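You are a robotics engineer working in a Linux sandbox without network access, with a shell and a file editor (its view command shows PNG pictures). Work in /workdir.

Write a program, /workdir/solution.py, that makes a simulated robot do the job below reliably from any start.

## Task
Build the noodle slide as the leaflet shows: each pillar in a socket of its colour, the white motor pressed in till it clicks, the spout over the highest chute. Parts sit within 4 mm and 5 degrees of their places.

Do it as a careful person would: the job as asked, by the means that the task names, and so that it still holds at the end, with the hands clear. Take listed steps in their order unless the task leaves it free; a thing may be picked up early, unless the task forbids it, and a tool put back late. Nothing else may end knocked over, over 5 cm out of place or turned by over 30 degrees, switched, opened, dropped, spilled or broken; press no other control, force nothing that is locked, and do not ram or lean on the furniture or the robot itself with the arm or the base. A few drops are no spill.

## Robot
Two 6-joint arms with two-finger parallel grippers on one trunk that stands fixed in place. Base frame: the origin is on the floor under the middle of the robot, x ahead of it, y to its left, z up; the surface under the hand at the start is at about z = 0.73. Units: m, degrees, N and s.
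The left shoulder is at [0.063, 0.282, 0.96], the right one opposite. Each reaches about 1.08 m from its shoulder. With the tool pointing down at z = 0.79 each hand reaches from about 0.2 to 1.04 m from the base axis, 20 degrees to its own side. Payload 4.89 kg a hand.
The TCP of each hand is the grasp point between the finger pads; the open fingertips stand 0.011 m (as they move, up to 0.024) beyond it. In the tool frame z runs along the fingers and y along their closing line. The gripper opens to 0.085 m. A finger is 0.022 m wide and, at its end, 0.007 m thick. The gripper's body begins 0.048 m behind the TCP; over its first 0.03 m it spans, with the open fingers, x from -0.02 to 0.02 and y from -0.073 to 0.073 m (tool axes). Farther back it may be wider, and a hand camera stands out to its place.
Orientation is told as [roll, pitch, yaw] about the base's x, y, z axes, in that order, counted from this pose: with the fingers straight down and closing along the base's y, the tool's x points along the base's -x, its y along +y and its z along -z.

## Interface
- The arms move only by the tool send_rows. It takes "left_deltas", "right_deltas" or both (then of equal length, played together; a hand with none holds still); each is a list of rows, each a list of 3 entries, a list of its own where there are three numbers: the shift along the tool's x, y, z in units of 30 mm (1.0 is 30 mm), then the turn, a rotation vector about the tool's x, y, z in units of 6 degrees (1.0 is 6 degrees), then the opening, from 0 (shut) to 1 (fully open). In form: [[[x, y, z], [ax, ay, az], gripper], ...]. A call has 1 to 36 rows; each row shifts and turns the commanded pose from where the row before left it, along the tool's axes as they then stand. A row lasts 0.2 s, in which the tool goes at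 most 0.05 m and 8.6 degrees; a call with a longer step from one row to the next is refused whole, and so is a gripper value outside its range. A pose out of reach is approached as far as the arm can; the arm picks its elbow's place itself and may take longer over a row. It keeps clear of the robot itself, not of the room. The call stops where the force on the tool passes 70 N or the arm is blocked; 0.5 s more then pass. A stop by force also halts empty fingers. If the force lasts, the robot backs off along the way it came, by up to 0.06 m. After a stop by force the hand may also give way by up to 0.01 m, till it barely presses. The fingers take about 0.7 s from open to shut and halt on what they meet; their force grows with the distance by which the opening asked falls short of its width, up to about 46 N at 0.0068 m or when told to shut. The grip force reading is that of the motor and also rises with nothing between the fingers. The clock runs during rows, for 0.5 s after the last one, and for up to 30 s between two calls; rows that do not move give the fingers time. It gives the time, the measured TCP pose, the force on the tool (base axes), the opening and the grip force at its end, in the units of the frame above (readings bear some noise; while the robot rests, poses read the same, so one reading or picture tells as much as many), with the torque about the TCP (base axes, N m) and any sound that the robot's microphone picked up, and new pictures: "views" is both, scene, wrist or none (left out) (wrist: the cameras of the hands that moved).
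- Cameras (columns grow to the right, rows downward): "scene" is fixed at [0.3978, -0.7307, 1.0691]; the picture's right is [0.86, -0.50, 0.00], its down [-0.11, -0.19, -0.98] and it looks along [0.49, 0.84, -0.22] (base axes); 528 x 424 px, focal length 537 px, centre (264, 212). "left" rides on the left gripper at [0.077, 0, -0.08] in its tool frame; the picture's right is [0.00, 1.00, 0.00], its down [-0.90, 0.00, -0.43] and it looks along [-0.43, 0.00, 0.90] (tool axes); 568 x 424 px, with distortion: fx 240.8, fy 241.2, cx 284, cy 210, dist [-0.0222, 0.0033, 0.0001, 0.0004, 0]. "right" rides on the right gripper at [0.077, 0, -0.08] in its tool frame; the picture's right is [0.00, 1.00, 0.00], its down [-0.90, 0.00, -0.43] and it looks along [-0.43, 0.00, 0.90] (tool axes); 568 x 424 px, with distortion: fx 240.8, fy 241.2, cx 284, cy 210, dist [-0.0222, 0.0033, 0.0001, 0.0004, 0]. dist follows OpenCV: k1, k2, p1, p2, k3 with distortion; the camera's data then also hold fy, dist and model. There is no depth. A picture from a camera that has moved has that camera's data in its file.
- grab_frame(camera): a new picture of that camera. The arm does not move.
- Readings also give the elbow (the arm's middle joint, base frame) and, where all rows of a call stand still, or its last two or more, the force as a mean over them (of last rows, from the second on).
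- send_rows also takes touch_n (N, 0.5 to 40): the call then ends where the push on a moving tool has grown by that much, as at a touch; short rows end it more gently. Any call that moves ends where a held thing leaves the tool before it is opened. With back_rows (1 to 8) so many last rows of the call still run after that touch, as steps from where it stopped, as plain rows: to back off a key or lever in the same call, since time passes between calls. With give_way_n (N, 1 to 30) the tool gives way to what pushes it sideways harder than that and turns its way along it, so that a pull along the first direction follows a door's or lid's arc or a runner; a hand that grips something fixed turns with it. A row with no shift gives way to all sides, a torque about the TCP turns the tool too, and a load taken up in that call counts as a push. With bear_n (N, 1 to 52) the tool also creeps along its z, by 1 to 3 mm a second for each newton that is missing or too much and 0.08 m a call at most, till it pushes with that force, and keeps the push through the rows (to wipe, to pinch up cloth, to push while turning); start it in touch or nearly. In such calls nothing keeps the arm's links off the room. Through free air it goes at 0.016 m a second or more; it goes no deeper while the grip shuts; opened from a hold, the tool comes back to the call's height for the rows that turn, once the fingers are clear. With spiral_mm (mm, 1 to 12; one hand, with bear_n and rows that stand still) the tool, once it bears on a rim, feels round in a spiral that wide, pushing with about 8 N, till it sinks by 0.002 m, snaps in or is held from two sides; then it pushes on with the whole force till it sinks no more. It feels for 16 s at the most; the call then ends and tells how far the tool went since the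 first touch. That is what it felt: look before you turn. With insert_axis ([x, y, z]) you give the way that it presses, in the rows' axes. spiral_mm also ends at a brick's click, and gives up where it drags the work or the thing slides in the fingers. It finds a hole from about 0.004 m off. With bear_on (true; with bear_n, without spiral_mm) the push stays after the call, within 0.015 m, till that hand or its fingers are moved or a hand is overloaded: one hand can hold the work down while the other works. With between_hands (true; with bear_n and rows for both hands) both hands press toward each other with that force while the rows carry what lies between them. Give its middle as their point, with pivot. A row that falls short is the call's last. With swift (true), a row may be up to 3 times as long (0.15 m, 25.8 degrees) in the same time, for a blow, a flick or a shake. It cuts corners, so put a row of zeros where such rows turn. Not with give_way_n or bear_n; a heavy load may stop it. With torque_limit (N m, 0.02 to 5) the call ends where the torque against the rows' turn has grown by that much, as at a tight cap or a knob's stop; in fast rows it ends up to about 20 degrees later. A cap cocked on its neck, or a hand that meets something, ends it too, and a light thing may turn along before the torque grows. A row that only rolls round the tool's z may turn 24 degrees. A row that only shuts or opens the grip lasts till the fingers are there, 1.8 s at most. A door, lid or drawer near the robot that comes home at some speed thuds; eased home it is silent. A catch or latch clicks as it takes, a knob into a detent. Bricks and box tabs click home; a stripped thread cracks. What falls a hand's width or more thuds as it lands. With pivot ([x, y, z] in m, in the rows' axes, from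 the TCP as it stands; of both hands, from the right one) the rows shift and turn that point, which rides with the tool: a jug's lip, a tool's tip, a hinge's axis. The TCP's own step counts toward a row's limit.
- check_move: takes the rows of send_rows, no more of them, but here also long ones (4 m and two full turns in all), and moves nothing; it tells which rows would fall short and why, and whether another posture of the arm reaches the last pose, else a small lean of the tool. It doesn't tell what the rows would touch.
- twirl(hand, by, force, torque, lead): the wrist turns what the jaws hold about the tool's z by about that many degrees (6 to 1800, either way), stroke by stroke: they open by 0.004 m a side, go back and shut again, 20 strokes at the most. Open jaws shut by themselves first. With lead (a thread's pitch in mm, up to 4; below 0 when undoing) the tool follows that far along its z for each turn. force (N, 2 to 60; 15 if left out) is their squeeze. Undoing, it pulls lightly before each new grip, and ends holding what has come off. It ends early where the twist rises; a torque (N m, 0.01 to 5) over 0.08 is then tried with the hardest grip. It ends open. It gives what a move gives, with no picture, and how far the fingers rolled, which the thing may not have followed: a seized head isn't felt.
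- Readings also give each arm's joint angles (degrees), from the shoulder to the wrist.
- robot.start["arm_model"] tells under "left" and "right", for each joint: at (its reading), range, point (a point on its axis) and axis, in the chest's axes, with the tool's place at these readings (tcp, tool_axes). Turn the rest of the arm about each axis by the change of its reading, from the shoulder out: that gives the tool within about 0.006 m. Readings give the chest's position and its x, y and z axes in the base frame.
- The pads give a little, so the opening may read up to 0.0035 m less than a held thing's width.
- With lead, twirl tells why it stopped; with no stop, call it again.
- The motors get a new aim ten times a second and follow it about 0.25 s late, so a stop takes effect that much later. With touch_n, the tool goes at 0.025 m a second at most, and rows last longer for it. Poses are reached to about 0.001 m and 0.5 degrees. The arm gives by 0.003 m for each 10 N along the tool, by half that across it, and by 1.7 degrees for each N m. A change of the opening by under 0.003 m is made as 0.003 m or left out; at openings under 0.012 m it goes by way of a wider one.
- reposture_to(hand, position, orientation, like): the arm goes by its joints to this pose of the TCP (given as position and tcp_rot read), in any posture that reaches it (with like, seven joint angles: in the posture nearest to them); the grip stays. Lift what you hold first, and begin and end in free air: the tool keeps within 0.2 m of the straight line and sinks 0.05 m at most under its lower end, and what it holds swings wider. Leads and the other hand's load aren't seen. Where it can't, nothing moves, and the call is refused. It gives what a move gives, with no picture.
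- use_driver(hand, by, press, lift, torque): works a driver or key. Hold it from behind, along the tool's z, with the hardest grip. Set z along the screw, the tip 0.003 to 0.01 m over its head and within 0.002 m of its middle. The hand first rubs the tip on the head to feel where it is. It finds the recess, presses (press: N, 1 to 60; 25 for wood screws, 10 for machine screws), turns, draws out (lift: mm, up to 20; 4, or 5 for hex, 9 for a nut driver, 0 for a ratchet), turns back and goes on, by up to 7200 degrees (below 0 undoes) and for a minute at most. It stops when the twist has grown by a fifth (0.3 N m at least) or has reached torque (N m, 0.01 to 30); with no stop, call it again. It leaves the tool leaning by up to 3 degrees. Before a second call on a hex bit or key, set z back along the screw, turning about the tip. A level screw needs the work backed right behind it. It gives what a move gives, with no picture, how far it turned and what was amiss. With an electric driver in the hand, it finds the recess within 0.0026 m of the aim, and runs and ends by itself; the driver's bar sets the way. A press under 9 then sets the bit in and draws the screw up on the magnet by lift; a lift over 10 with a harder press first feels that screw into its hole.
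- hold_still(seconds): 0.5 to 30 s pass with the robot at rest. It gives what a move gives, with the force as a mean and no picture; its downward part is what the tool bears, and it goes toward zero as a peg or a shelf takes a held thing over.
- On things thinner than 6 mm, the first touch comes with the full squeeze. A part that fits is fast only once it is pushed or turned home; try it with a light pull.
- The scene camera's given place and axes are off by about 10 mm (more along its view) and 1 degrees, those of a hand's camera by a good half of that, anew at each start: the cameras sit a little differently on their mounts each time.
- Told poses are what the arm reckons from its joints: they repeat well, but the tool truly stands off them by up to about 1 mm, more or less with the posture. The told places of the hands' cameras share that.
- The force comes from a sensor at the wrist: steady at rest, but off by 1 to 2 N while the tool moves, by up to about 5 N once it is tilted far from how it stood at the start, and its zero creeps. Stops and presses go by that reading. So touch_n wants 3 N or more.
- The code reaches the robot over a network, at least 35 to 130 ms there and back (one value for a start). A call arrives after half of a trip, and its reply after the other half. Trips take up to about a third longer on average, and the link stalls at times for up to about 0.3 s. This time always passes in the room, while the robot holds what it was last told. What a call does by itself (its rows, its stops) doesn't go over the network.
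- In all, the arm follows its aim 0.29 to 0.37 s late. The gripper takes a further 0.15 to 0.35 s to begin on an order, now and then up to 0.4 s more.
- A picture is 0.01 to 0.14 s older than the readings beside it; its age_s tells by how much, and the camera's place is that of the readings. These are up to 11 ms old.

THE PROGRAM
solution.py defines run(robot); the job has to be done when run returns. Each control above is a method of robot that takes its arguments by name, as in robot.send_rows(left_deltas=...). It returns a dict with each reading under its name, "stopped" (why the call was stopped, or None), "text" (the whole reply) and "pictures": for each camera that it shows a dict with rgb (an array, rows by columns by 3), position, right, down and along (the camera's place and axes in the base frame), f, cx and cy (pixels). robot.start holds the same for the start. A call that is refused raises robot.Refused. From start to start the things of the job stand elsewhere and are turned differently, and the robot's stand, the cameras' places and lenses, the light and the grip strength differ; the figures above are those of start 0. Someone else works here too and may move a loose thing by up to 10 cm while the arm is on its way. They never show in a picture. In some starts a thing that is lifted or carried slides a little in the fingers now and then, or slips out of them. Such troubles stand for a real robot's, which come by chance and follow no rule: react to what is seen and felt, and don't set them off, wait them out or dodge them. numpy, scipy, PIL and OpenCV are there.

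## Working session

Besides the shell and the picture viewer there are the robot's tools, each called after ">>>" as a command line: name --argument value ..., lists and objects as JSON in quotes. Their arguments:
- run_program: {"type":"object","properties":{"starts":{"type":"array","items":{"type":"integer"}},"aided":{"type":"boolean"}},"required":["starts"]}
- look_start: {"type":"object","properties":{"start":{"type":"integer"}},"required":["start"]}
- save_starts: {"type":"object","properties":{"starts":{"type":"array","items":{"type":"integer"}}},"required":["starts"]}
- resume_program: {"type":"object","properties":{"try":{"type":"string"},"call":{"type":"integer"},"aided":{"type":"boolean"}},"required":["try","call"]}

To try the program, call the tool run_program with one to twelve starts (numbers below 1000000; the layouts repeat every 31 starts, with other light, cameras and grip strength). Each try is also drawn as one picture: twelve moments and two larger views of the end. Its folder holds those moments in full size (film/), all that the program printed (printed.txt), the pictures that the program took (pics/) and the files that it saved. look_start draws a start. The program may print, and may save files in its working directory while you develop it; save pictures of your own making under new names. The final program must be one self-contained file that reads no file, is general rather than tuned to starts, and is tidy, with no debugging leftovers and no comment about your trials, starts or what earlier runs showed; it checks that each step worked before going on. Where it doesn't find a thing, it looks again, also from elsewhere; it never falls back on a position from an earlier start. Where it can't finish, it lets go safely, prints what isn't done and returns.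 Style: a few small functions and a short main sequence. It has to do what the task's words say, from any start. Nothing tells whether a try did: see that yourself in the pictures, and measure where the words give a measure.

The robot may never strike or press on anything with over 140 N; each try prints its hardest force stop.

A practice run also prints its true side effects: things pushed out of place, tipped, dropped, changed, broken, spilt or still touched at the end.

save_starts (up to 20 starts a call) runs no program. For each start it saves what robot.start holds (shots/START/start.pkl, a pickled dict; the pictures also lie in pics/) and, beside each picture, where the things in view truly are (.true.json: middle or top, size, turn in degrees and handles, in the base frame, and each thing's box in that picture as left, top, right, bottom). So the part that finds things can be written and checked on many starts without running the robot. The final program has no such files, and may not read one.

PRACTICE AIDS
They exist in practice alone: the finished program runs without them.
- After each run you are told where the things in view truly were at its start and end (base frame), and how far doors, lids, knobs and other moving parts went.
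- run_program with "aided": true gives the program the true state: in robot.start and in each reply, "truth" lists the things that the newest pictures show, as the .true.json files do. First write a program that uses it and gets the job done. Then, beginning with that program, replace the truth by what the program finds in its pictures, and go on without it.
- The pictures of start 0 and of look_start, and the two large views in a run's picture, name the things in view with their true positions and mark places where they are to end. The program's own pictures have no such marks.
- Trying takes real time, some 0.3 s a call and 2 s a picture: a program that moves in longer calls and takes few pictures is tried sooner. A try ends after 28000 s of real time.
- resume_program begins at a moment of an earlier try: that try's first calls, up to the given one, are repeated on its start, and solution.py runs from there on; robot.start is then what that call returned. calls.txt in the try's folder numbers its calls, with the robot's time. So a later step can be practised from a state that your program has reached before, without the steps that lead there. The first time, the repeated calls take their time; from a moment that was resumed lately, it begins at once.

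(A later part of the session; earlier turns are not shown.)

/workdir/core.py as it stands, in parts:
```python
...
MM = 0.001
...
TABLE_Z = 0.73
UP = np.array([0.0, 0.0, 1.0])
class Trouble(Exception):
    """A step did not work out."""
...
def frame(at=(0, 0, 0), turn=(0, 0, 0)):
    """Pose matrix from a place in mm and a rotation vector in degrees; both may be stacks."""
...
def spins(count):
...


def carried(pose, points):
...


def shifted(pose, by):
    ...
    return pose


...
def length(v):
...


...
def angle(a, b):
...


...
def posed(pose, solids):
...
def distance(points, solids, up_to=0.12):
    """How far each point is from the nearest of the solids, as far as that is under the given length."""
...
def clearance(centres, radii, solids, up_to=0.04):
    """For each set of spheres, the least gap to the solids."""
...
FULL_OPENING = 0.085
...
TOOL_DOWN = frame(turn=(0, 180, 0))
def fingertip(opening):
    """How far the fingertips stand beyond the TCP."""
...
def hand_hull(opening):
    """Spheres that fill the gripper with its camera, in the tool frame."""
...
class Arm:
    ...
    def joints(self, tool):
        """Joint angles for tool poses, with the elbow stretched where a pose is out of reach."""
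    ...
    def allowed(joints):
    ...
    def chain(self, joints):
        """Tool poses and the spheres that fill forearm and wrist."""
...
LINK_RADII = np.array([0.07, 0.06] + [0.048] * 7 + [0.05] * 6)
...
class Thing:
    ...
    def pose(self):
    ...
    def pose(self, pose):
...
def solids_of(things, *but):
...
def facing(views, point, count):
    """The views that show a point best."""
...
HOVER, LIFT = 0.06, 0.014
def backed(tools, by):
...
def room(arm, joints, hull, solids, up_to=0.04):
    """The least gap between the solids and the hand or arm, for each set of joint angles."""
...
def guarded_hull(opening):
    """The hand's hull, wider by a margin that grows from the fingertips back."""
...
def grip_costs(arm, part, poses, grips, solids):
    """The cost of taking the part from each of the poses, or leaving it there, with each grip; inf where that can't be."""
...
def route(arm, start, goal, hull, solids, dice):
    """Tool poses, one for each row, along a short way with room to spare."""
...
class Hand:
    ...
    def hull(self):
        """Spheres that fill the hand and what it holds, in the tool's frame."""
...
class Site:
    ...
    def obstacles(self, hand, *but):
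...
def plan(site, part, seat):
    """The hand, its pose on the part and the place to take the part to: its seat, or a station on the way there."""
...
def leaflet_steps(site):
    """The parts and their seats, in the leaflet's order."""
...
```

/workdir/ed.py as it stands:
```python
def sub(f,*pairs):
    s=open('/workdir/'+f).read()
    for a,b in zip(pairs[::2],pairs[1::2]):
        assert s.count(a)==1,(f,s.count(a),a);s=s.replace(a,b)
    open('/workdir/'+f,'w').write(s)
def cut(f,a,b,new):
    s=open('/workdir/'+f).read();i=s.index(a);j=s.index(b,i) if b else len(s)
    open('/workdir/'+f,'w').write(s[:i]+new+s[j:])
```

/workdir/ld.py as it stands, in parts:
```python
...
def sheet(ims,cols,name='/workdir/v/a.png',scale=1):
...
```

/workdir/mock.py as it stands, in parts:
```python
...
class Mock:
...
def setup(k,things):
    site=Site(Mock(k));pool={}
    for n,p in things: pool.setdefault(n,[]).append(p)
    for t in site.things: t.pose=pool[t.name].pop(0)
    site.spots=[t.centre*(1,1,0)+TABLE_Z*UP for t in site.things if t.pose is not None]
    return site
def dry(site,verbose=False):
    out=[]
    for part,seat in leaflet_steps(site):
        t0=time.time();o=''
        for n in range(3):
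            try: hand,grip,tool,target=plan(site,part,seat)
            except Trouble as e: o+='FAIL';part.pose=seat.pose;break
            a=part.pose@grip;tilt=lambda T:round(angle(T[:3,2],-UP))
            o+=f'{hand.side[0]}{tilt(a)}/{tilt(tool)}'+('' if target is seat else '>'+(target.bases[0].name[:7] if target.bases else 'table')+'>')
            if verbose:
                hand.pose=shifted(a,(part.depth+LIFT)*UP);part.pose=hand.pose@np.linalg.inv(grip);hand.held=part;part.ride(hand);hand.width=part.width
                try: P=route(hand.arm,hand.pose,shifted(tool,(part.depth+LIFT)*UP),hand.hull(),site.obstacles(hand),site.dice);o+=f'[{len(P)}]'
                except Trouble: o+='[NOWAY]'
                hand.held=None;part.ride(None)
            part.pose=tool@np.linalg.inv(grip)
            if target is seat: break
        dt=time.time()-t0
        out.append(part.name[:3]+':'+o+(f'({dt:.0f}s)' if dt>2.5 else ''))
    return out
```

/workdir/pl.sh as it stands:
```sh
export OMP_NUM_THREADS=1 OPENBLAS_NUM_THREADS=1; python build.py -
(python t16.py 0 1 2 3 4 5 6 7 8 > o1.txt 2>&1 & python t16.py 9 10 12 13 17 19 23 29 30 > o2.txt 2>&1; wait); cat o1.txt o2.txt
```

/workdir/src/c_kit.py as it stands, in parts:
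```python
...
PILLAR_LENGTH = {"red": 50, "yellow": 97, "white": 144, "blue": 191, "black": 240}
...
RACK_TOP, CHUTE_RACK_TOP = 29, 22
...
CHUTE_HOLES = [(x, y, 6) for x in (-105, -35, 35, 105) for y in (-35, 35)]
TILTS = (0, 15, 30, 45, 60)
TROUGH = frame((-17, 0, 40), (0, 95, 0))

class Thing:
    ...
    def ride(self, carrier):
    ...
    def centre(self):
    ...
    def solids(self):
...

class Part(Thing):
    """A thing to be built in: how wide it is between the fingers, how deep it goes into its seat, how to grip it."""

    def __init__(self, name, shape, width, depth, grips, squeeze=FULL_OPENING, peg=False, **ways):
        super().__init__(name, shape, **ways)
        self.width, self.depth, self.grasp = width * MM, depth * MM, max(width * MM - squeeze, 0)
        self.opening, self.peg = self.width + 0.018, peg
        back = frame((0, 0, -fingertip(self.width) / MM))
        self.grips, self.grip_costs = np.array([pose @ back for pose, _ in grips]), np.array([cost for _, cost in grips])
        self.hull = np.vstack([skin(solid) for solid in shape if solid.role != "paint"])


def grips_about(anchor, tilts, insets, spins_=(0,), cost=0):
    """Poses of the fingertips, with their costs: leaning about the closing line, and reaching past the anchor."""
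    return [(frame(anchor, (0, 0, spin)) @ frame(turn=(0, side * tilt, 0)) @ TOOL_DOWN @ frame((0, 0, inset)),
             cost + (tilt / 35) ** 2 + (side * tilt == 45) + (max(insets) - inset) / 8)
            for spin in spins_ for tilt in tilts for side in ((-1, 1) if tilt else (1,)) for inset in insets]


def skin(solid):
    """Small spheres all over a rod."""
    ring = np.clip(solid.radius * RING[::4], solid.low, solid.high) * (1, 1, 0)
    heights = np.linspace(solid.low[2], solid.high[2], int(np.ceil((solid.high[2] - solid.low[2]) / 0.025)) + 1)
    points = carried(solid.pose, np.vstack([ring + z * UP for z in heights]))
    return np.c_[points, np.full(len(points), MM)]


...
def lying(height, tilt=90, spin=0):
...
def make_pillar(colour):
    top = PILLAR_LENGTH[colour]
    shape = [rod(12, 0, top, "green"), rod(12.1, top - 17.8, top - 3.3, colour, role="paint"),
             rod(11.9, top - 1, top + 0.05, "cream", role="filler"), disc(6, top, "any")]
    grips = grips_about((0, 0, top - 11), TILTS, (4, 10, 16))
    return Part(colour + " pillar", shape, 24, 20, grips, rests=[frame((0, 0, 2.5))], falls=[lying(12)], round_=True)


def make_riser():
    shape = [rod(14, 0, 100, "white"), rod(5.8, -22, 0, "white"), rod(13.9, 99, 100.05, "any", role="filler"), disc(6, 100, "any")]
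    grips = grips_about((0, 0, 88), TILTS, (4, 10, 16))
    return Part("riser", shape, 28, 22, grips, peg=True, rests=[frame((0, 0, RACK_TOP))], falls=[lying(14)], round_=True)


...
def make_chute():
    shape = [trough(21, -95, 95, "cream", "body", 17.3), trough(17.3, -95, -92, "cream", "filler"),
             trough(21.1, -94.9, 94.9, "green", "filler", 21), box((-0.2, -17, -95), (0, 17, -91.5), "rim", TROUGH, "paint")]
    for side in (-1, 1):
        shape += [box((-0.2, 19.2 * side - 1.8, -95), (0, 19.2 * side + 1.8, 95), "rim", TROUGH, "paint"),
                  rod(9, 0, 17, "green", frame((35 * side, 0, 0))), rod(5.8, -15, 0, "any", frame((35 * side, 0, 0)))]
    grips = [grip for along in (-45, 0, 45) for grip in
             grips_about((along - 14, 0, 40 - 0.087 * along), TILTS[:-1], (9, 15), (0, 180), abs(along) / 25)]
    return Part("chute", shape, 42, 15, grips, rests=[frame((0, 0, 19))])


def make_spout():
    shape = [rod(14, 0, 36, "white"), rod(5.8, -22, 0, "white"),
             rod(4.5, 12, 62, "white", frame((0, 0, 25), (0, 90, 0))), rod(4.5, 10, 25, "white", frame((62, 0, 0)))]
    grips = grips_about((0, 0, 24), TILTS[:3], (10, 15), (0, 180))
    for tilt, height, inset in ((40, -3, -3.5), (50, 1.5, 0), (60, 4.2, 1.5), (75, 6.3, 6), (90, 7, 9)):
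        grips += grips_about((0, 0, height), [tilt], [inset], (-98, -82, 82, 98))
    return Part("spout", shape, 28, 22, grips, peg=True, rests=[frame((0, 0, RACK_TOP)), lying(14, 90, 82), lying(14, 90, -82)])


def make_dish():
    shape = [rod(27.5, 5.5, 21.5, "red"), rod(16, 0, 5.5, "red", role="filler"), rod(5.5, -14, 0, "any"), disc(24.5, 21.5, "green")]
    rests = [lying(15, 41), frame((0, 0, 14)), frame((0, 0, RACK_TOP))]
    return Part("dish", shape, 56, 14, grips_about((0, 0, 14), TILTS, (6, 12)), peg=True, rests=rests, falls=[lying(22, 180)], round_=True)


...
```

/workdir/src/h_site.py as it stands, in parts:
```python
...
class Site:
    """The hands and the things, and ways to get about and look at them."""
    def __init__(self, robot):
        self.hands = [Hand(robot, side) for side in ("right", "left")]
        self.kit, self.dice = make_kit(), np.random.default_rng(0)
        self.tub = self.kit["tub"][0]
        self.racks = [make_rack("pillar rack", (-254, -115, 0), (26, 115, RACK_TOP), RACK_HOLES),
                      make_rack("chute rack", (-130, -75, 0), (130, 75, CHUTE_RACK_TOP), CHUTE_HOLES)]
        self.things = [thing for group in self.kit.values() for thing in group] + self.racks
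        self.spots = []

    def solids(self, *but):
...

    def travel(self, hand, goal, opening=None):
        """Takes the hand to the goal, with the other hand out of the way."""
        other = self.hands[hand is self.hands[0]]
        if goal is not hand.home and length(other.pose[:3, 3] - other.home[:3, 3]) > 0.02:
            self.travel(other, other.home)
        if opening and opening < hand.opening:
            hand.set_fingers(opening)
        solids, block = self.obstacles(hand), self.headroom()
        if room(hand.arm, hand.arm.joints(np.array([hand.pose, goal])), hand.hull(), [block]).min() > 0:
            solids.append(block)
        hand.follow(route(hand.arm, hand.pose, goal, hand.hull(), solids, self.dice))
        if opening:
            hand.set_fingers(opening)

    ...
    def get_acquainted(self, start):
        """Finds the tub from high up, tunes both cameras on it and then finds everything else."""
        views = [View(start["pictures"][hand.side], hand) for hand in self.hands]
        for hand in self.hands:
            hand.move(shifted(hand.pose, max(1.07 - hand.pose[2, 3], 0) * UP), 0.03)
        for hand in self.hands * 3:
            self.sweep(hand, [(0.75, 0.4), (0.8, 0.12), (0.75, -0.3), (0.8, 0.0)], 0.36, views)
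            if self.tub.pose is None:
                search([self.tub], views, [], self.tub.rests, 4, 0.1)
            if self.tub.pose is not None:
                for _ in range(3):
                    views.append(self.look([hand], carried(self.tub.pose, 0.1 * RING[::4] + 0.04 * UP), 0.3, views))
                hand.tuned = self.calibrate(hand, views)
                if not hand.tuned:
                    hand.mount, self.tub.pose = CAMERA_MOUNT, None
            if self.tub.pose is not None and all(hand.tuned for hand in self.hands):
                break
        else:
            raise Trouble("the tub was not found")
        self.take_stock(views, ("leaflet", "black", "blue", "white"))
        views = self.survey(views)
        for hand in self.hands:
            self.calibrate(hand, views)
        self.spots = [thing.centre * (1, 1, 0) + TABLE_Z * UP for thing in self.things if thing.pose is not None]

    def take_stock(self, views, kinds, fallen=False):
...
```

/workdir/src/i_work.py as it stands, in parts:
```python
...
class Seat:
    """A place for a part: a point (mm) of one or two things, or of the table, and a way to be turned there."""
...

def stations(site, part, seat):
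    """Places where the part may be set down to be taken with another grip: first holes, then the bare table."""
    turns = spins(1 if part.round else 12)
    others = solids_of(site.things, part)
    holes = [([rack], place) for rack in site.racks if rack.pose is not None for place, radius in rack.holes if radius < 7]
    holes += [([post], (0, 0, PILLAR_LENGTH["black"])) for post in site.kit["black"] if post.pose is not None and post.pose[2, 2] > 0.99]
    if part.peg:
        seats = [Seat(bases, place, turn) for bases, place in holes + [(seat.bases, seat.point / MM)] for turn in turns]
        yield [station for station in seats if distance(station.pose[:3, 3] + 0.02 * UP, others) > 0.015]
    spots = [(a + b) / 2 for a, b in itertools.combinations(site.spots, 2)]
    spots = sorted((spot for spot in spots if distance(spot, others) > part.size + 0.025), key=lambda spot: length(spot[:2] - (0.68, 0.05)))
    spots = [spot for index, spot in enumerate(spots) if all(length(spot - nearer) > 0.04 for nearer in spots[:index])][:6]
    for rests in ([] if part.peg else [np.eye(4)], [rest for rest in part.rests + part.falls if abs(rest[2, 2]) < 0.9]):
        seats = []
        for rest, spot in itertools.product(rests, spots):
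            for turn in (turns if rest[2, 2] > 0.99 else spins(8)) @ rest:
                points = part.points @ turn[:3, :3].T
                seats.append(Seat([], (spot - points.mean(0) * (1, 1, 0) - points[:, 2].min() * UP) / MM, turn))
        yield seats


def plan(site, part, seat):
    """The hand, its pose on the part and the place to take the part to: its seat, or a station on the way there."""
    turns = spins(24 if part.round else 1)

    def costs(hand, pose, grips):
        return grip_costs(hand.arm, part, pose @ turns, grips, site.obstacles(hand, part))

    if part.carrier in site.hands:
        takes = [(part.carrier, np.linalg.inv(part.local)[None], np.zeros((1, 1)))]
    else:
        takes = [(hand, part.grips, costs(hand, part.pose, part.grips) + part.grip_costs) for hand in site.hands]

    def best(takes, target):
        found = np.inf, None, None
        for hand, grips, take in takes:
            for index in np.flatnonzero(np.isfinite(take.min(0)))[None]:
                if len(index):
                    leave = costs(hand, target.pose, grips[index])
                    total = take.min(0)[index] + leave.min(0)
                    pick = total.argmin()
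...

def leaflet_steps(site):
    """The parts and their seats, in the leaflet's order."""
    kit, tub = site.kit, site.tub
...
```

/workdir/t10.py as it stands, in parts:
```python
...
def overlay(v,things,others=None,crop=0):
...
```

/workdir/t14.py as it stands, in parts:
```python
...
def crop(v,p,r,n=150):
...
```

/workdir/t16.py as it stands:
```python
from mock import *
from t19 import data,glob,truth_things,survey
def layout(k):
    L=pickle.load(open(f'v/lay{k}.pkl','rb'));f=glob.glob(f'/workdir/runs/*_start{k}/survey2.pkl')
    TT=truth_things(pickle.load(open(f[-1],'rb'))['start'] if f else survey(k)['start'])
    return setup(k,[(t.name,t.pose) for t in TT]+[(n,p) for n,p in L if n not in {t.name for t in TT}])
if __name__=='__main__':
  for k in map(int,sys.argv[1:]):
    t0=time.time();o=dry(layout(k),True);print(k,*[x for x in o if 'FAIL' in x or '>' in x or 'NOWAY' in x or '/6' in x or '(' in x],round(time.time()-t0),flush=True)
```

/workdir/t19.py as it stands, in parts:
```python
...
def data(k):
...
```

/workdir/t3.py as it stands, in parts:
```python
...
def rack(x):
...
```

```bash
cd /workdir && cat > t21.py <<'EOF'
from t16 import *
import core
def diag(site,part,pose,label):
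    turns=spins(24 if part.round else 1)
    for hand in site.hands:
        arm=hand.arm;S=site.obstacles(hand,part)
        tools=((pose@turns)[:,None]@part.grips).reshape(-1,4,4);raised=shifted(tools,(part.depth+LIFT)*UP)
        st=[(tools,part.opening),(tools,part.width),(raised,part.width),(backed(tools,HOVER),part.opening),(backed(tools,HOVER/2),part.opening)]
        J=arm.joints(np.array([t for t,_ in st]));ok=arm.allowed(J)
        al=np.flatnonzero(ok.all(0));o=f' {label} {hand.side[0]} ik {ok.sum(1)}'
        if len(al):
            G=np.array([room(arm,j[al],guarded_hull(op),S,.012) for (_,op),j in zip(st,J)]);b=G.min(0).argmax();o+=f' free {(G.min(0)>.0005).sum()} best gaps {G[:,b]*1e3} tilt {angle(tools[al[b],:3,2],-UP):.0f} J {np.degrees(J[0,al[b]]).round()}'
            if G.min(0).max()<.0005:
                s=G[:,b].argmin();T,L=arm.chain(J[s,al[b]]);h=guarded_hull(st[s][1]);c=np.vstack([carried(T,h[:,:3]),L]);r=np.append(h[:,3],LINK_RADII+.01)
                for th in site.things:
                    if th is not part and th.pose is not None:
                        d=distance(c,th.solids)-r
                        if d.min()<.001: i=d.argmin();o+=f' [{th.name} {"link%d"%(i-len(h)) if i>=len(h) else h[i]*1e3}]'
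        print(o)
for a in sys.argv[1:]:
    k,n=a.split(':');site=layout(int(k))
    for part,seat in leaflet_steps(site):
        if part.name.startswith(n):
            try: plan(site,part,seat)
            except Trouble:
                print(k,part.name,part.pose[:3,3],'x',part.pose[:3,0],'->',seat.pose[:3,3],seat.pose[:3,0]);diag(site,part,part.pose,'take');diag(site,part,seat.pose,'seat')
        part.pose=seat.pose
EOF
python t21.py 4:chu 12:chu 23:chu 30:chu 12:red 29:red 30:red 6:spo 12:spo 19:spo 23:spo 30:spo
```

```text
4 chute [0.98 0.42 0.75] x [ 0. -1.  0.] -> [0.93 0.08 0.93] [ 0. -1.  0.]
 take r ik [0 0 0 0 0]
 take l ik [2 2 0 0 0]
 seat r ik [0 0 0 0 0]
 seat l ik [16 16 12 12 14] free 12 best gaps [12. 12. 12. 12. 12.] tilt 45 J [ -2.  62.  29.   2.  45. -93.]
12 chute [0.97 0.42 0.75] x [-0.09 -1.    0.  ] -> [0.92 0.1  0.93] [ 0.07 -1.    0.  ]
 take r ik [0 0 0 0 0]
 take l ik [60 60 54 48 52] free 46 best gaps [12. 12. 12. 12. 12.] tilt 15 J [  -8.   73.   24.   -3.  105. -103.]
 seat r ik [0 0 0 0 0]
 seat l ik [28 28 24 24 28] free 24 best gaps [12. 12. 12. 12. 12.] tilt 30 J [ -0.  57.  33.  -2.  60. -86.]
23 chute [0.96 0.45 0.75] x [ 0. -1.  0.] -> [0.92 0.14 0.93] [-0.12 -0.99  0.  ]
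 take r ik [0 0 0 0 0]
 take l ik [72 72 72 58 68] free 57 best gaps [12. 12. 12. 12. 12.] tilt 0 J [ -14.   71.   27.    0.   90. -104.]
 seat r ik [0 0 0 4 4]
 seat l ik [14 14  4  0  6]
30 chute [0.96 0.26 0.75] x [-0.07 -1.    0.  ] -> [ 0.93 -0.06  0.93] [-0.09 -1.    0.  ]
 take r ik [0 0 0 0 0]
 take l ik [60 60 52 34 48] free 34 best gaps [12. 12. 12. 12. 12.] tilt 0 J [ -2.  73.  22.   0.  90. -96.]
 seat r ik [16 16 12 16 16] free 12 best gaps [12. 12. 12. 12. 12.] tilt 45 J [  4.  64.  28.  -9.  46. 103.]
 seat l ik [0 0 0 0 0]
12 red pillar [ 0.99 -0.24  0.73] x [1. 0. 0.] -> [0.8  0.19 0.74] [1. 0. 0.]
 take r ik [213 213 213 213 213] free 0 best gaps [-14.11 -14.11 -12.5  -11.92 -13.  ] tilt 15 J [ -1.  76.  23.  -7.  77. -60.] [blue pillar [   0.    0. -165.   51.]] [white pillar [  0.    40.   -82.    25.92]]
 take l ik [0 0 0 0 0]
 seat r ik [213 213 207 213 213] free 114 best gaps [12.   11.58 12.   12.   12.  ] tilt 15 J [ 31.  71.  33. -15.  90.   1.]
 seat l ik [509 509 505 474 496] free 316 best gaps [12. 12. 12. 12. 12.] tilt 0 J [ 8. 49. 70. -0. 90.  8.]
29 red pillar [ 1.02 -0.07  0.73] x [1. 0. 0.] -> [0.81 0.07 0.74] [1. 0. 0.]
 take r ik [ 84  84  84 120 106] free 0 best gaps [-35.21 -35.21 -35.21  -4.7  -23.27] tilt 45 J [  18.   82.   27.  -40.  113. -155.] [blue pillar link9] [white pillar link9]
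 take l ik [ 3  3  7 48 28] free 0 best gaps [-26.72 -26.72  -2.73  -7.18 -22.46] tilt 60 J [ 21.  95.  10. -60.  95.   3.] [tub [ 75.     0.   -92.    31.72]] [red pillar link11] [motor link9] [basket link10]
 seat r ik [358 358 356 336 342] free 80 best gaps [12. 12. 12. 12. 12.] tilt 0 J [24. 69. 31. -0. 90. 24.]
 seat l ik [465 465 461 443 462] free 99 best gaps [12. 12. 12. 12. 12.] tilt 0 J [16. 57. 55. -0. 90. 16.]
30 red pillar [ 1.1  -0.16  0.73] x [1. 0. 0.] -> [0.83 0.04 0.74] [1. 0. 0.]
 take r ik [15 15 17 50 42] free 0 best gaps [-54.83 -54.83 -20.84  -6.48 -33.18] tilt 45 J [  5.  87.  17. -45.  83.  -7.] [tub [ 75.     0.   -92.    31.72]] [black pillar link8] [blue pillar link14] [white pillar link11] [white pillar link9] [riser link8]
 take l ik [0 0 0 0 0]
 seat r ik [354 354 352 330 344] free 214 best gaps [12. 12. 12. 12. 12.] tilt 0 J [22. 70. 30. -0. 90. 22.]
 seat l ik [428 428 422 390 404] free 263 best gaps [12. 12. 12. 12. 12.] tilt 0 J [17. 61. 47. -0. 90. 17.]
6 spout [ 0.7  -0.43  0.74] x [ 0.25 -0.96 -0.15] -> [0.77 0.15 0.99] [-0.09 -1.    0.  ]
 take r ik [36 36 36 32 32] free 0 best gaps [-5.    0.4  12.   12.    8.05] tilt 52 J [-30.  48. 125. -34.  48. 156.] [pillar rack [ -7.5  -27.    18.34   5.  ]]
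 take l ik [0 0 0 0 0]
 seat r ik [26 26 22 22 22] free 8 best gaps [12.   10.22 12.   12.   12.  ] tilt 30 J [ 23.  50.  42. -15.  64. -59.]
 seat l ik [33 33 33 33 33] free 23 best gaps [12. 12. 12. 12. 12.] tilt 0 J [ 11.  37.  56.  -0.  90. -84.]
12 spout [ 1.03 -0.17  0.74] x [ 0.4   0.9  -0.14] -> [0.91 0.26 0.99] [ 0.07 -1.    0.  ]
 take r ik [0 0 0 0 0]
 take l ik [0 0 0 0 0]
 seat r ik [0 0 0 6 3]
 seat l ik [20 20 18 17 21] free 7 best gaps [12.   10.22 12.   12.   12.  ] tilt 30 J [ -7.  53.  33.   2.  60. -93.]
19 spout [ 1.01 -0.18  0.74] x [-0.89  0.44 -0.13] -> [0.78 0.18 0.99] [ 0.03 -1.    0.  ]
 take r ik [0 0 0 0 0]
 take l ik [0 0 0 0 0]
 seat r ik [21 21 21 21 21] free 8 best gaps [12.   10.22 12.   12.   12.  ] tilt 30 J [ 24.  60.  24. -12.  62. 115.]
 seat l ik [33 33 33 33 33] free 23 best gaps [12. 12. 12. 12. 12.] tilt 0 J [  8.  37.  57.  -0.  90. -80.]
23 spout [ 0.63 -0.33  0.75] x [ 0.12  0.98 -0.18] -> [0.94 0.29 0.99] [-0.12 -0.99  0.  ]
 take r ik [15 15 15 15 15] free 9 best gaps [ 9.16  8.19 12.   12.   12.  ] tilt 50 J [-5. 58. 61. 50. 90.  3.]
 take l ik [2 2 2 2 2] free 0 best gaps [-1.58 -0.73 12.   12.   12.  ] tilt 18 J [ 40.  74.  32. -10.  75.  34.]
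 seat r ik [0 0 0 0 0]
 seat l ik [13 13 13 13 13] free 3 best gaps [ 9.27  0.5  12.   12.   12.  ] tilt 50 J [ -0.  40.  81. -50.  91.   1.]
30 spout [ 0.65 -0.15  0.75] x [ 0.01 -0.99 -0.16] -> [0.95 0.09 0.99] [-0.09 -1.    0.  ]
 take r ik [39 39 39 34 38] free 16 best gaps [10.43  9.33 12.   12.   12.  ] tilt 50 J [  17.   50.  123.  -49.  102. -168.]
 take l ik [34 34 34 32 32] free 17 best gaps [10.43  9.33 12.   12.   12.  ] tilt 50 J [  46.   60.   83.  -39.  124. -147.]
 seat r ik [14 14 10 14 14] free 2 best gaps [ 9.27  0.5  12.   12.   12.  ] tilt 50 J [ 27.  64.  34. -47. 108.  16.]
 seat l ik [13 13 13 13 13] free 3 best gaps [ 9.27  0.5  12.   12.   12.  ] tilt 50 J [ 12.  47.  67. -50.  89.  -1.]
```

```bash
cd /workdir && cat > t22.py <<'EOF'
from t16 import *
for k in (0,12,29,30):
    s=layout(k);print(k,[h.arm.base for h in s.hands],Mock(k).start['arm_model']['left']['point'][:2])
s=layout(29);p=s.kit['red'][0];print([t.pose[:3,3] for t in s.kit['red']])
p=max(s.kit['red'],key=lambda t:t.pose[0,3])
a=s.hands[1].arm
for tilt in (20,30,40,50):
    T=shifted(frame(turn=(0,0,-20))@frame(turn=(0,-tilt,0))@TOOL_DOWN,p.pose[:3,3]+.05*UP);print(tilt,T[:3,2],np.degrees(a.joints(T)))
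print(Mock(0).start['arm_model']['left'])
EOF
python t22.py
```

```text
0 [array([ 0.06, -0.42,  0.96]), array([0.06, 0.42, 0.96])] [[0.06, 0.42, 0.0], [0.0631, 0.282, 0.0]]
12 [array([ 0.06, -0.42,  0.96]), array([0.06, 0.42, 0.96])] [[0.06, 0.42, 0.0], [0.0722, 0.2825, 0.0]]
29 [array([ 0.06, -0.42,  0.96]), array([0.06, 0.42, 0.96])] [[0.06, 0.42, 0.0], [0.0146, 0.2897, 0.0]]
30 [array([ 0.06, -0.42,  0.96]), array([0.06, 0.42, 0.96])] [[0.06, 0.42, 0.0], [0.0516, 0.2823, 0.0]]
[array([0.99, 0.03, 0.73]), array([ 1.02, -0.07,  0.73])]
20 [ 0.32 -0.12 -0.94] [ 20.    89.16   0.   -20.    90.    -0.  ]
30 [ 0.47 -0.17 -0.87] [ 20.    91.35   0.   -30.    90.    -0.  ]
40 [ 0.6  -0.22 -0.77] [ 20.  94.   0. -40.  90.  -0.]
50 [ 0.72 -0.26 -0.64] [ 20.    96.99   0.   -50.    90.    -0.  ]
{'at': [-1.29, 8.49, 0.0, 90.89, 99.38, 89.98, -1.27], 'range': [[-170.0, 170.0], [-95.0, 112.0], [0.0, 0.0], [2.0, 164.0], [-66.0, 273.0], [-170.0, 170.0], [-175.0, 175.0]], 'point': [[0.06, 0.42, 0.0], [0.0631, 0.282, 0.0], [0.0631, 0.282, 0.0], [0.1229, 0.4144, 0.4203], [0.5096, 0.4231, 0.3564], [0.5124, 0.2962, 0.3564], [0.6124, 0.2984, 0.2564]], 'axis': [[0.0, 0.0, -1.0], [-0.0225, 0.9997, 0.0], [0.0, 0.0, 0.0], [-0.0225, 0.9997, 0.0], [0.0225, -0.9997, 0.0], [0.9997, 0.0225, -0.0001], [0.0001, 0.0003, 1.0]], 'slides': [False, False, False, False, False, False, False], 'tcp': [0.6124, 0.2983, 0.1144], 'tool_axes': [[-1.0, -0.0003, 0.0001], [-0.0003, 1.0, -0.0003], [-0.0001, -0.0003, -1.0]]}
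```

```bash
cd /workdir && python - <<'EOF'
from ed import *
cut('src/c_kit.py','class Part(Thing):','def skin(solid):','''class Part(Thing):
    """A thing to be built in: how wide it is between the fingers, how deep it goes into its seat, how to grip it.

    foot is the radius of the hole that it fits."""

    def __init__(self, name, shape, width, depth, grips, squeeze=FULL_OPENING, foot=None, **ways):
        super().__init__(name, shape, **ways)
        self.width, self.depth, self.grasp = width * MM, depth * MM, max(width * MM - squeeze, 0)
        self.opening, self.foot = self.width + SLACKS[0], foot
        self.hull = np.vstack([skin(solid) for solid in shape if solid.role != "paint"])
        poses, costs = (np.array(column) for column in zip(*grips))
        poses = poses @ frame((0, 0, -fingertip(self.width) / MM))
        hulls = [hand_hull(self.width + slack) - (0, 0, back, 0) for slack, back in ((0.006, 0), (0.018, 0), (0.018, 0.015), (0.018, 0.03))]
        gaps = np.min([clearance(carried(poses, hull[:, :3]), hull[:, 3], shape, 0.005) for hull in hulls], 0)
        self.grips, self.fees = poses[gaps > 0.001], costs[gaps > 0.001]


def grips_about(anchor, tilts, insets, spins_=(0,), cost=0, roll=0):
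    """Poses of the fingertips, with their costs: leaning about the closing line, and reaching past the anchor."""
    return [(frame(anchor, (roll, 0, 0)) @ frame(turn=(0, 0, spin)) @ frame(turn=(0, side * tilt, 0)) @ TOOL_DOWN @ frame((0, 0, inset)),
             cost + (tilt / 35) ** 2 + (side * tilt >= 45) + (roll / 10) ** 2 + (max(insets) - inset) / 8)
            for spin in spins_ for tilt in tilts for side in ((-1, 1) if tilt else (1,)) for inset in insets]


''')
sub('src/c_kit.py','TILTS = (0, 15, 30, 45, 60)\n','TILTS = (0, 7, 15, 22, 30, 38, 45, 60)\nSLACKS = (0.018, 0.008)\n',
'return Part(colour + " pillar", shape, 24, 20, grips, rests','return Part(colour + " pillar", shape, 24, 20, grips, foot=12.2, rests',
'grips, peg=True, rests=[frame((0, 0, RACK_TOP))]','grips, foot=6, rests=[frame((0, 0, RACK_TOP))]',
'''    grips = [grip for along in (-45, 0, 45) for grip in
             grips_about((along - 14, 0, 40 - 0.087 * along), TILTS[:-1], (9, 15), (0, 180), abs(along) / 25)]
''','''    grips = [grip for along in (-45, 0, 45) for roll in (-18, -9, 0, 9, 18) for grip in
             grips_about((along - 14, 0, 40 - 0.087 * along), (0, 15, 30, 45), (10, 15), (0, 180), abs(along) / 25, roll)]
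''','''    grips = grips_about((0, 0, 24), TILTS[:3], (10, 15), (0, 180))
    for tilt, height, inset in ((40, -3, -3.5), (50, 1.5, 0), (60, 4.2, 1.5), (75, 6.3, 6), (90, 7, 9)):
        grips += grips_about((0, 0, height), [tilt], [inset], (-98, -82, 82, 98))
    return Part("spout", shape, 28, 22, grips, peg=True, rests''','''    grips = [grip for spin in (-25, 0, 25) for grip in grips_about((0, 0, 24), (0, 15, 30, 45), (8, 14), (spin, spin + 180), abs(spin) / 20)]
    for tilt, height, inset in ((40, -3, -3.5), (50, 1.5, 0), (60, 4.2, 1.5), (75, 6.3, 6), (90, 7, 9), (90, 7, 4), (110, 6, 6), (130, 6, 5)):
        grips += grips_about((0, 0, height), [tilt], [inset], (-98, -82, 82, 98))
        grips += grips_about((0, 0, height), [tilt], [inset], (-112, -68, 68, 112), 2)
    return Part("spout", shape, 28, 22, grips, foot=6, rests''',
'TILTS, (6, 12)), peg=True, rests','TILTS, (6, 12)), foot=6, rests')
cut('src/i_work.py','def stations(site','def leaflet_steps','''def stations(site, part, seat):
    """Groups of places where the part may be set down for a while: holes that it fits, then the bare table."""
    turns = spins(1 if part.round else 12)
    holes = [([rack], place) for rack in site.racks if rack.pose is not None for place, radius in rack.holes if radius == part.foot]
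    if part.foot == 6:
        holes += [([post], (0, 0, PILLAR_LENGTH["black"])) for post in site.kit["black"] if post.pose is not None and post.pose[2, 2] > 0.99]
        holes += [(seat.bases, seat.point / MM)] * (not part.round)
    seats = [Seat(bases, np.array(place) - (0, 0, 24 * (part.foot > 6)), turn) for bases, place in holes for turn in turns]
    yield [station for station in seats if distance(station.pose[:3, 3] + 0.045 * UP, solids_of(site.things, part)) > 0.012]
    for rest in part.parks:
        yield [Seat([], (spot - (part.middle @ turn[:3, :3].T) * (1, 1, 0) + rest[2, 3] * UP) / MM, turn @ frame(-rest[:3, 3] @ rest[:3, :3] / MM))
               for spot in site.free_spots(part, rest) for turn in (turns if rest[2, 2] > 0.99 else spins(8)) @ rest]


def options(site, part, pose, grips, solids=None):
    """The costs of the grips for both hands, by the turn of the part if it is round, and the poses of the tool."""
    poses = pose @ spins(24 if part.round else 1)
    costs = [grip_costs(hand.arm, part, poses, grips, solids or site.obstacles(hand, part)) for hand in site.hands]
    return np.array(costs), poses[:, None] @ grips


Plan = namedtuple("Plan", "hand grip tool target")  # the tool's pose on the part, and in space when that is on its target


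def plan(site, part, seat, direct=False):
    """The first move of the cheapest way to bring the part to its seat, straight or by way of stations; or None."""
    if part.carrier in site.hands:
        grips, fees = np.vstack([np.linalg.inv(part.local)[None], part.grips]), np.append(np.inf, part.fees)
        take = np.full((2, 1, len(grips)), np.inf)
        take[site.hands.index(part.carrier), 0, 0], starts = 0, (part.pose @ grips)[None]
    else:
        grips, fees = part.grips, part.fees
        take, starts = options(site, part, part.pose, grips)
        take += fees
    places, found = [], []
    for group in itertools.chain([[seat]], [] if direct else stations(site, part, seat)):
        places += group
        found += [options(site, part, place.pose, grips) for place in group]
        costs, to_go = np.array([cost.min(1) for cost, _ in found]), np.full((len(places), 1, 1), np.inf)
        if np.isinf(take.min() + costs[0].min()):
            return None
        to_go[0] = 0
        for _ in range(2):
            to_go[1:] = REGRASP_FEE + (costs[1:] + fees + (costs + to_go).min(0)).min((1, 2), keepdims=True)
        totals = take.min(1) + costs + to_go
        if totals.min() < np.inf:
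            place, side, grip = np.unravel_index(totals.argmin(), totals.shape)
            cost, tools = found[place]
            start = starts[take[side, :, grip].argmin(), grip]
            return Plan(site.hands[side], np.linalg.inv(part.pose) @ start, tools[cost[side, :, grip].argmin(), grip], places[place])
    return None


REGRASP_FEE = 8


def room_maker(site, part, seat):
    """A loose part that keeps the arms from this one or from its seat, and a place to put it aside; or None."""
    loose = [thing for thing in site.things if isinstance(thing, Part) and thing is not part and thing.pose is not None and thing.carrier is None]
    for pose in (seat.pose, part.pose):
        costs, tools = options(site, part, pose, part.grips, site.solids(part, *loose))
        blocked = np.array([np.isinf(options(site, part, pose, part.grips, thing.solids)[0]) for thing in loose])
        totals = costs + part.fees + 2 * REGRASP_FEE * blocked.sum(0)
        side, turn, grip = np.unravel_index(totals.argmin(), totals.shape)
        for thing in sorted(itertools.compress(loose, blocked[:, side, turn, grip] & np.isfinite(totals.min())), key=lambda thing: -thing.centre[2]):
            for station in itertools.chain.from_iterable(stations(site, thing, None)):
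                start = tools[turn, grip] @ np.linalg.inv(part.grips[grip])
                left = grip_costs(site.hands[side].arm, part, start[None], part.grips[[grip]], posed(station.pose, thing.shape))
                if left < costs[side, turn, grip] + 0.1 and plan(site, thing, station, direct=True):
                    return thing, station
    return None


''')
sub('src/i_work.py','''        yield [Seat([], (spot - (part.middle @ turn[:3, :3].T) * (1, 1, 0) + rest[2, 3] * UP) / MM, turn @ frame(-rest[:3, 3] @ rest[:3, :3] / MM))
               for spot in site.free_spots(part, rest) for turn in (turns if rest[2, 2] > 0.99 else spins(8)) @ rest]
''','''        yield [Seat([], (spot + rest[2, 3] * UP - turn[:3, :3] @ part.middle * (1, 1, 0)) / MM, turn)
               for spot in site.free_spots(part, rest) for turn in (turns if rest[2, 2] > 0.99 else spins(8)) @ rest]
''','''        holes += [(seat.bases, seat.point / MM)] * (not part.round)
''','''        holes += [(seat.bases, seat.point / MM)] if seat and not part.round else []
''')
sub('src/c_kit.py','''    foot is the radius of the hole that it fits."""

    def __init__(self, name, shape, width, depth, grips, squeeze=FULL_OPENING, foot=None, **ways):''','''    foot is the radius of the hole that it fits, parks are the ways in which it may be set down on the table."""

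    def __init__(self, name, shape, width, depth, grips, squeeze=FULL_OPENING, foot=None, parks=(np.eye(4),), **ways):''',
'self.opening, self.foot = self.width + SLACKS[0], foot','self.opening, self.foot, self.parks = self.width + SLACKS[0], foot, parks',
'grips, foot=6, rests=[frame((0, 0, RACK_TOP))]','grips, foot=6, parks=[lying(14)], rests=[frame((0, 0, RACK_TOP))]',
'grips, rests=[frame((0, 0, 19))])','grips, parks=[], rests=[frame((0, 0, 19))])',
'''    return Part("spout", shape, 28, 22, grips, foot=6, rests=[frame((0, 0, RACK_TOP)), lying(14, 90, 82), lying(14, 90, -82)])''',
'''    sides = [lying(14, 90, 82), lying(14, 90, -82)]
    return Part("spout", shape, 28, 22, grips, foot=6, parks=sides, rests=[frame((0, 0, RACK_TOP))] + sides)''',
'''    return Part("dish", shape, 56, 14, grips_about((0, 0, 14), TILTS, (6, 12)), foot=6, rests=rests,''','''    grips = grips_about((0, 0, 14), TILTS, (6, 12))
    return Part("dish", shape, 56, 14, grips, foot=6, parks=rests[:1], rests=rests,''')
sub('src/h_site.py','''    def travel(self''','''    def free_spots(self, part, rest):
        """Points of the table, between the things as they first stood, where the part has room when resting in this way."""
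        grid = np.mgrid[self.area[0, 0]:self.area[1, 0]:0.01, self.area[0, 1]:self.area[1, 1]:0.01, TABLE_Z:TABLE_Z + 0.001].reshape(3, -1).T
        footprint = length(((part.points - part.middle) @ rest[:3, :3].T)[:, :2]).max()
        gaps = distance(grid + 0.01 * UP, solids_of(self.things, part), 0.2) - footprint
        spots = []
        for index in np.argsort(length(grid[:, :2] - (0.6, 0)) - 8 * np.minimum(gaps, 0.07)):
            if gaps[index] > 0.025 and len(spots) < 10 and all(length(grid[index] - spot) > 0.09 for spot in spots):
                spots.append(grid[index])
        return spots

    def travel(self''','        self.spots = []\n','        self.area = None\n',
'''        self.spots = [thing.centre * (1, 1, 0) + TABLE_Z * UP for thing in self.things if thing.pose is not None]
''','''        self.mark_area()

    def mark_area(self):
        points = np.vstack([carried(thing.pose, thing.points) for thing in self.things if thing.pose is not None])
        self.area = np.array([points.min(0) + 0.015, points.max(0) - 0.015])
''')
sub('mock.py',"site.spots=[t.centre*(1,1,0)+TABLE_Z*UP for t in site.things if t.pose is not None]","site.mark_area()")
cut('mock.py','def dry(site',None,'''def dry(site,verbose=False):
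    out=[]
    for part,seat in leaflet_steps(site):
        t0=time.time();o=''
        for n in range(9):
            try: mover,P=next_move(site,part,seat)
            except Trouble as e: o+='FAIL';part.pose=seat.pose;break
            hand,grip,tool,target=P
            a=mover.pose@grip;tilt=lambda T:round(angle(T[:3,2],-UP))
            o+=('' if mover is part else '{'+mover.name[:3]+'}')+('~' if mover.opening-mover.width<.01 else '')+f'{hand.side[0]}{tilt(a)}/{tilt(tool)}'+('' if target is seat else '>'+(target.bases[0].name[:7] if target.bases else 'table%s'%target.point[:2])+'>')
            if verbose:
                hand.pose=shifted(a,(mover.depth+LIFT)*UP);mover.pose=hand.pose@np.linalg.inv(grip);hand.held=mover;mover.ride(hand);hand.width=mover.width
                try: route(hand.arm,hand.pose,shifted(tool,(mover.depth+LIFT)*UP),hand.hull(),site.obstacles(hand),site.dice)
                except Trouble: o+='[NOWAY]'
                hand.held=None;mover.ride(None)
            mover.pose=tool@np.linalg.inv(grip)
            if target is seat: break
        part.ride(site.tub)
        dt=time.time()-t0
        out.append(part.name[:3]+':'+o+(f'({dt:.0f}s)' if dt>5 else ''))
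    return out
''')
sub('src/i_work.py','def leaflet_steps','''def next_move(site, part, seat):
    """The part to move next on the way to fill the seat, and the plan for it. Loose twins stand in for each other."""
    twins = [thing for thing in site.things if thing.name == part.name and thing.carrier is None and thing.pose is not None]
    poses = sorted((twin.pose for twin in twins), key=lambda pose: -pose[0, 3])
    twins.sort(key=lambda twin: twin is not part)
    for direct, slack in itertools.product((True, False), SLACKS):
        for first in range(len(poses) if part in twins else 1):
            for twin, pose in zip(twins, poses[first:] + poses[:first]):
                twin.pose = pose
            part.opening = part.width + slack
            found = plan(site, part, seat, direct)
            if found:
                return part, found
    part.opening = part.width + SLACKS[0]
    aside = None if part.carrier else room_maker(site, part, seat)
    if aside:
        return aside[0], plan(site, *aside, direct=True)
    raise Trouble("no grip reaches both the part and its seat")


def leaflet_steps''')
EOF
python build.py -; python -c "
from mock import *
t0=time.time();s=Site(Mock(0));print(time.time()-t0,[(t.name,len(t.grips)) for t in s.things if isinstance(t,Part)])"; sh pl.sh
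```

```text
0.6025986671447754 [('black pillar', 45), ('blue pillar', 45), ('blue pillar', 45), ('white pillar', 45), ('white pillar', 45), ('yellow pillar', 45), ('yellow pillar', 45), ('dish', 30), ('red pillar', 45), ('red pillar', 45), ('chute', 410), ('chute', 410), ('chute', 410), ('chute', 410), ('riser', 45), ('riser', 45), ('motor', 45), ('basket', 45), ('spout', 180)]
0 16
1 15
2 spo:r40/50>riser>l0/0(8s) 24
3 spo:FAIL 16
4 ris:r60/60 14
5 spo:r41/50>riser>l0/0(8s) 21
6 spo:FAIL 14
7 spo:r41/50>black p>r30/30(8s) 22
8 14
9 15
10 spo:r14/75>black p>r30/30(10s) 26
12 red:{blu}r7/7>pillar >r38/38 spo:{bla}r15/15>pillar >r39/40>table[0.58 0.01]>l40/50>riser>l15/15(18s) 37
13 spo:l40/50>riser>l0/0(8s) 21
17 spo:r39/50>riser>l0/0(9s) 24
19 spo:r39/40>table[0.52 0.46]>l40/50>riser>l0/0(19s) 34
23 spo:r50/40>black p>l45/45(7s) 20
29 red:{bla}r0/0>table[ 0.57 -0.07]>{blu}r0/0>pillar >r30/30(8s) spo:r49/40>black p>l15/15(8s) 30
30 red:{bla}r7/7>table[ 0.62 -0.  ]>{blu}r7/7>table[0.62 0.1 ]>{blu}r7/7>table[0.62 0.2 ]>{whi}r0/0>table[ 0.64 -0.07]>{whi}r15/15>table[0.62 0.3 ]>{ris}r0/0>pillar >{ris}r0/0>pillar >~r45/45(19s) spo:l50/40>black p>l45/45(9s) 40
```

```bash
cd /workdir && sed -i 's/            try: plan(site,part,seat)/            try: next_move(site,part,seat)/; s/        part.pose=seat.pose$/        part.pose=seat.pose;part.ride(site.tub)/' t21.py && python t21.py 6:spo 3:spo; cat > t20.py <<'EOF'
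from t16 import *
from t19 import *
ims=[]
for k in (6,3):
    V,T,st=data(k);site=layout(k);s=site.kit['spout'][0]
    from t14 import crop
    for v in facing(V,s.centre,3): ims+=[crop(v,s.centre,.09,260),overlay(v,[s],site.solids(),260)]
sheet(ims,6)
EOF
python t20.py
```

```text
6 spout [ 0.7  -0.43  0.74] x [ 0.25 -0.96 -0.15] -> [0.77 0.15 0.99] [-0.09 -1.    0.  ]
 take r ik [105 105 105  95  99] free 0 best gaps [-4.77 -0.6  12.   12.   12.  ] tilt 31 J [-23.  42.  91.  20.  66. 138.] [pillar rack [  7.5  -27.    18.34   5.  ]]
 take l ik [0 0 0 8 4]
 seat r ik [53 53 49 45 47] free 28 best gaps [12. 12. 12. 12. 12.] tilt 15 J [ 28.  55.  29. -13.  82. 149.]
 seat l ik [102 102  98  98  98] free 79 best gaps [12. 12. 12. 12. 12.] tilt 0 J [  11.   37.   56.    0.   90. -109.]
3 spout [ 0.56 -0.56  0.74] x [-0.02  1.    0.03] -> [0.76 0.07 0.99] [-0.05 -1.    0.  ]
 take r ik [52 52 52 46 52] free 0 best gaps [ 0.87 -0.22 12.   12.   12.  ] tilt 8 J [-29.  28. 125.  -8.  92. -29.]
 take l ik [0 0 0 0 0]
 seat r ik [75 75 63 57 61] free 36 best gaps [12. 12. 12. 12. 12.] tilt 15 J [ 23.  45.  48. -12.  81. 142.]
 seat l ik [94 94 92 84 92] free 66 best gaps [12. 12. 12. 12. 12.] tilt 0 J [  16.   41.   50.    0.   90. -102.]
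```

View /workdir/v/a.png

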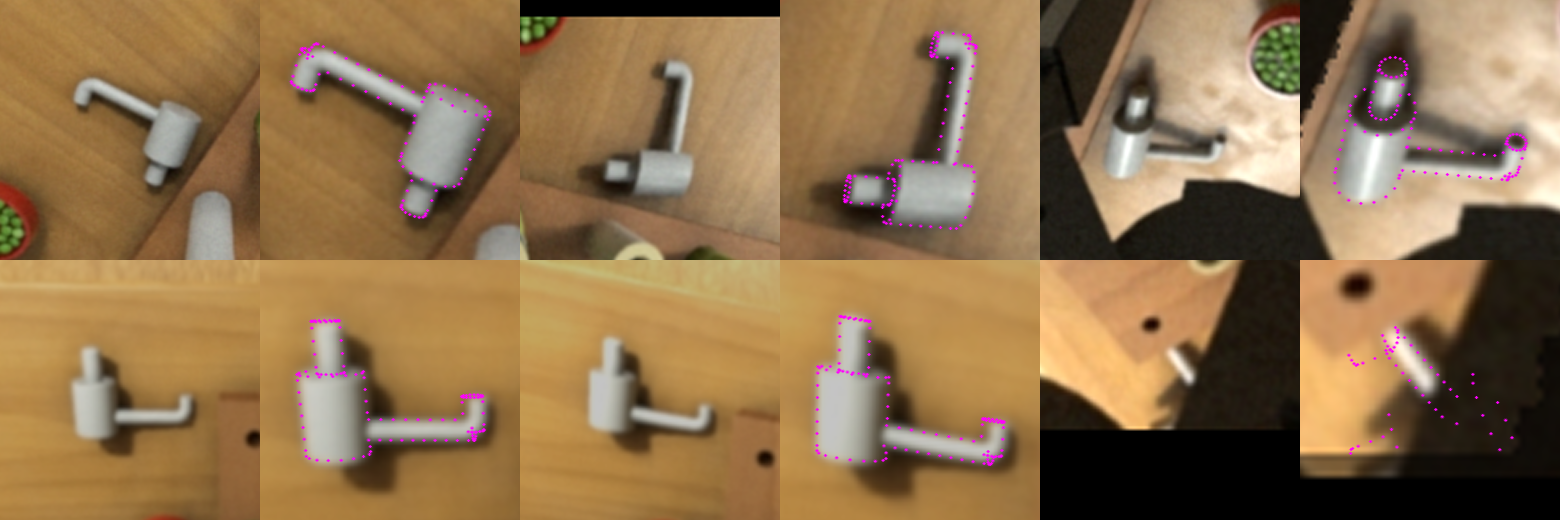

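```bash
cd /workdir && ls runs/011_start6/pics | head -8; cat runs/011_start6/pics/$(ls runs/011_start6/pics | grep json | sed -n 5p) | head -c 900; echo; head -12 runs/011_start6/calls.txt | cut -c1-200; df -h /workdir | tail -1; grep -h "stop\|touch" runs/007_start0/printed.txt runs/008_start0/printed.txt | head -8 | cut -c1-300
```

```text
000_left.json
000_left.png
000_right.json
000_right.png
000_scene.json
000_scene.png
006_right.json
006_right.png
{"position": [0.7993, 0.0002, 1.1198], "right": [-0.0016, -1.0, -0.0006], "down": [-0.9783, 0.0014, 0.2072], "along": [-0.2072, 0.0009, -0.9783], "f": 240.8, "cx": 284.0, "cy": 210.0, "fy": 241.2, "dist": [-0.0222, 0.0033, 0.0001, 0.0004, 0], "model": "radial", "age_s": 0.031}
1 1.7 s send_rows
2 3.3 s send_rows
3 6.5 s send_rows
4 10.6 s send_rows
5 10.6 s grab_frame
6 15.2 s send_rows
7 15.2 s grab_frame
8 20.5 s send_rows
9 20.5 s grab_frame
10 26.0 s send_rows
11 26.0 s grab_frame
12 29.1 s send_rows
/dev/vda        252G  2.1G   80G   3% /
l [0.7183 0.2705 0.76  ] gf 17.6 None err [ 0.   0.3 19.5] [-0.3 -0.  -0.1] F [0.0, -0.1, 1.3] w 0.0572 stopped in row 14 (left hand): the force on the tool changed by as much as was asked; the commanded pose now lies on the row's line, as far along as the tool got 24.9 ''
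l [0.6564 0.2559 0.77  ] gf 44.8 None err [ 0.1 -0.4 22. ] [ 0.4 -0.2  0.1] F [-1.6, 0.0, -0.6] w 0.0448 stopped in row 10 (left hand): the force on the tool changed by as much as was asked; the commanded pose now lies on the row's line, as far along as the tool got 49.2 ''
stopped in row 10 (left hand): the force on the tool changed by as much as was asked; the commanded pose now lies on the row's line, as far along as the tool got
l [0.6564 0.2559 0.77  ] gf 44.0 None err [-0.6 -0.2 19. ] [-0.1  0.1 -0. ] F [-1.1, -0.3, 2.6] w 0.0448 stopped in row 11 (left hand): the force on the tool changed by as much as was asked; the commanded pose now lies on the row's line, as far along as the tool got 52.1 ''
l [0.6564 0.2559 0.77  ] gf 44.2 None err [-0.6 -0.2 19. ] [0. 0. 0.] F [-0.9, -0.1, 2.3] w 0.0448 stopped in row 9 (left hand): the force on the tool changed by as much as was asked; the commanded pose now lies on the row's line, as far along as the tool got 54.5 ''
l [0.6564 0.2559 0.77  ] gf 44.4 None err [-0.6 -0.3 19. ] [0. 0. 0.] F [-0.9, -0.3, 2.5] w 0.0448 stopped in row 8 (left hand): the force on the tool changed by as much as was asked; the commanded pose now lies on the row's line, as far along as the tool got 56.8 ''
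l [0.7193 0.45   0.785 ] gf 45.9 None err [ 0.6 -0.3  6.2] [-0.1 -0.1  0. ] F [-0.5, -0.2, 1.1] w 0.0416 stopped in row 18 (left hand): the force on the tool changed by as much as was asked; the commanded pose now lies on the row's line, as far along as the tool got 105.2 ''
0 0 r [0.7818 0.0983 0.82  ] gf 45.5 None err [ 1.2  0.5 13.7] [-0.1 -0.3 -0. ] F [0.1, -0.1, 0.4] w 0.024 stopped in row 18 (right hand): the force on the tool changed by as much as was asked; the commanded pose now lies on the row's line, as far along as the tool got 140.8 ''
```

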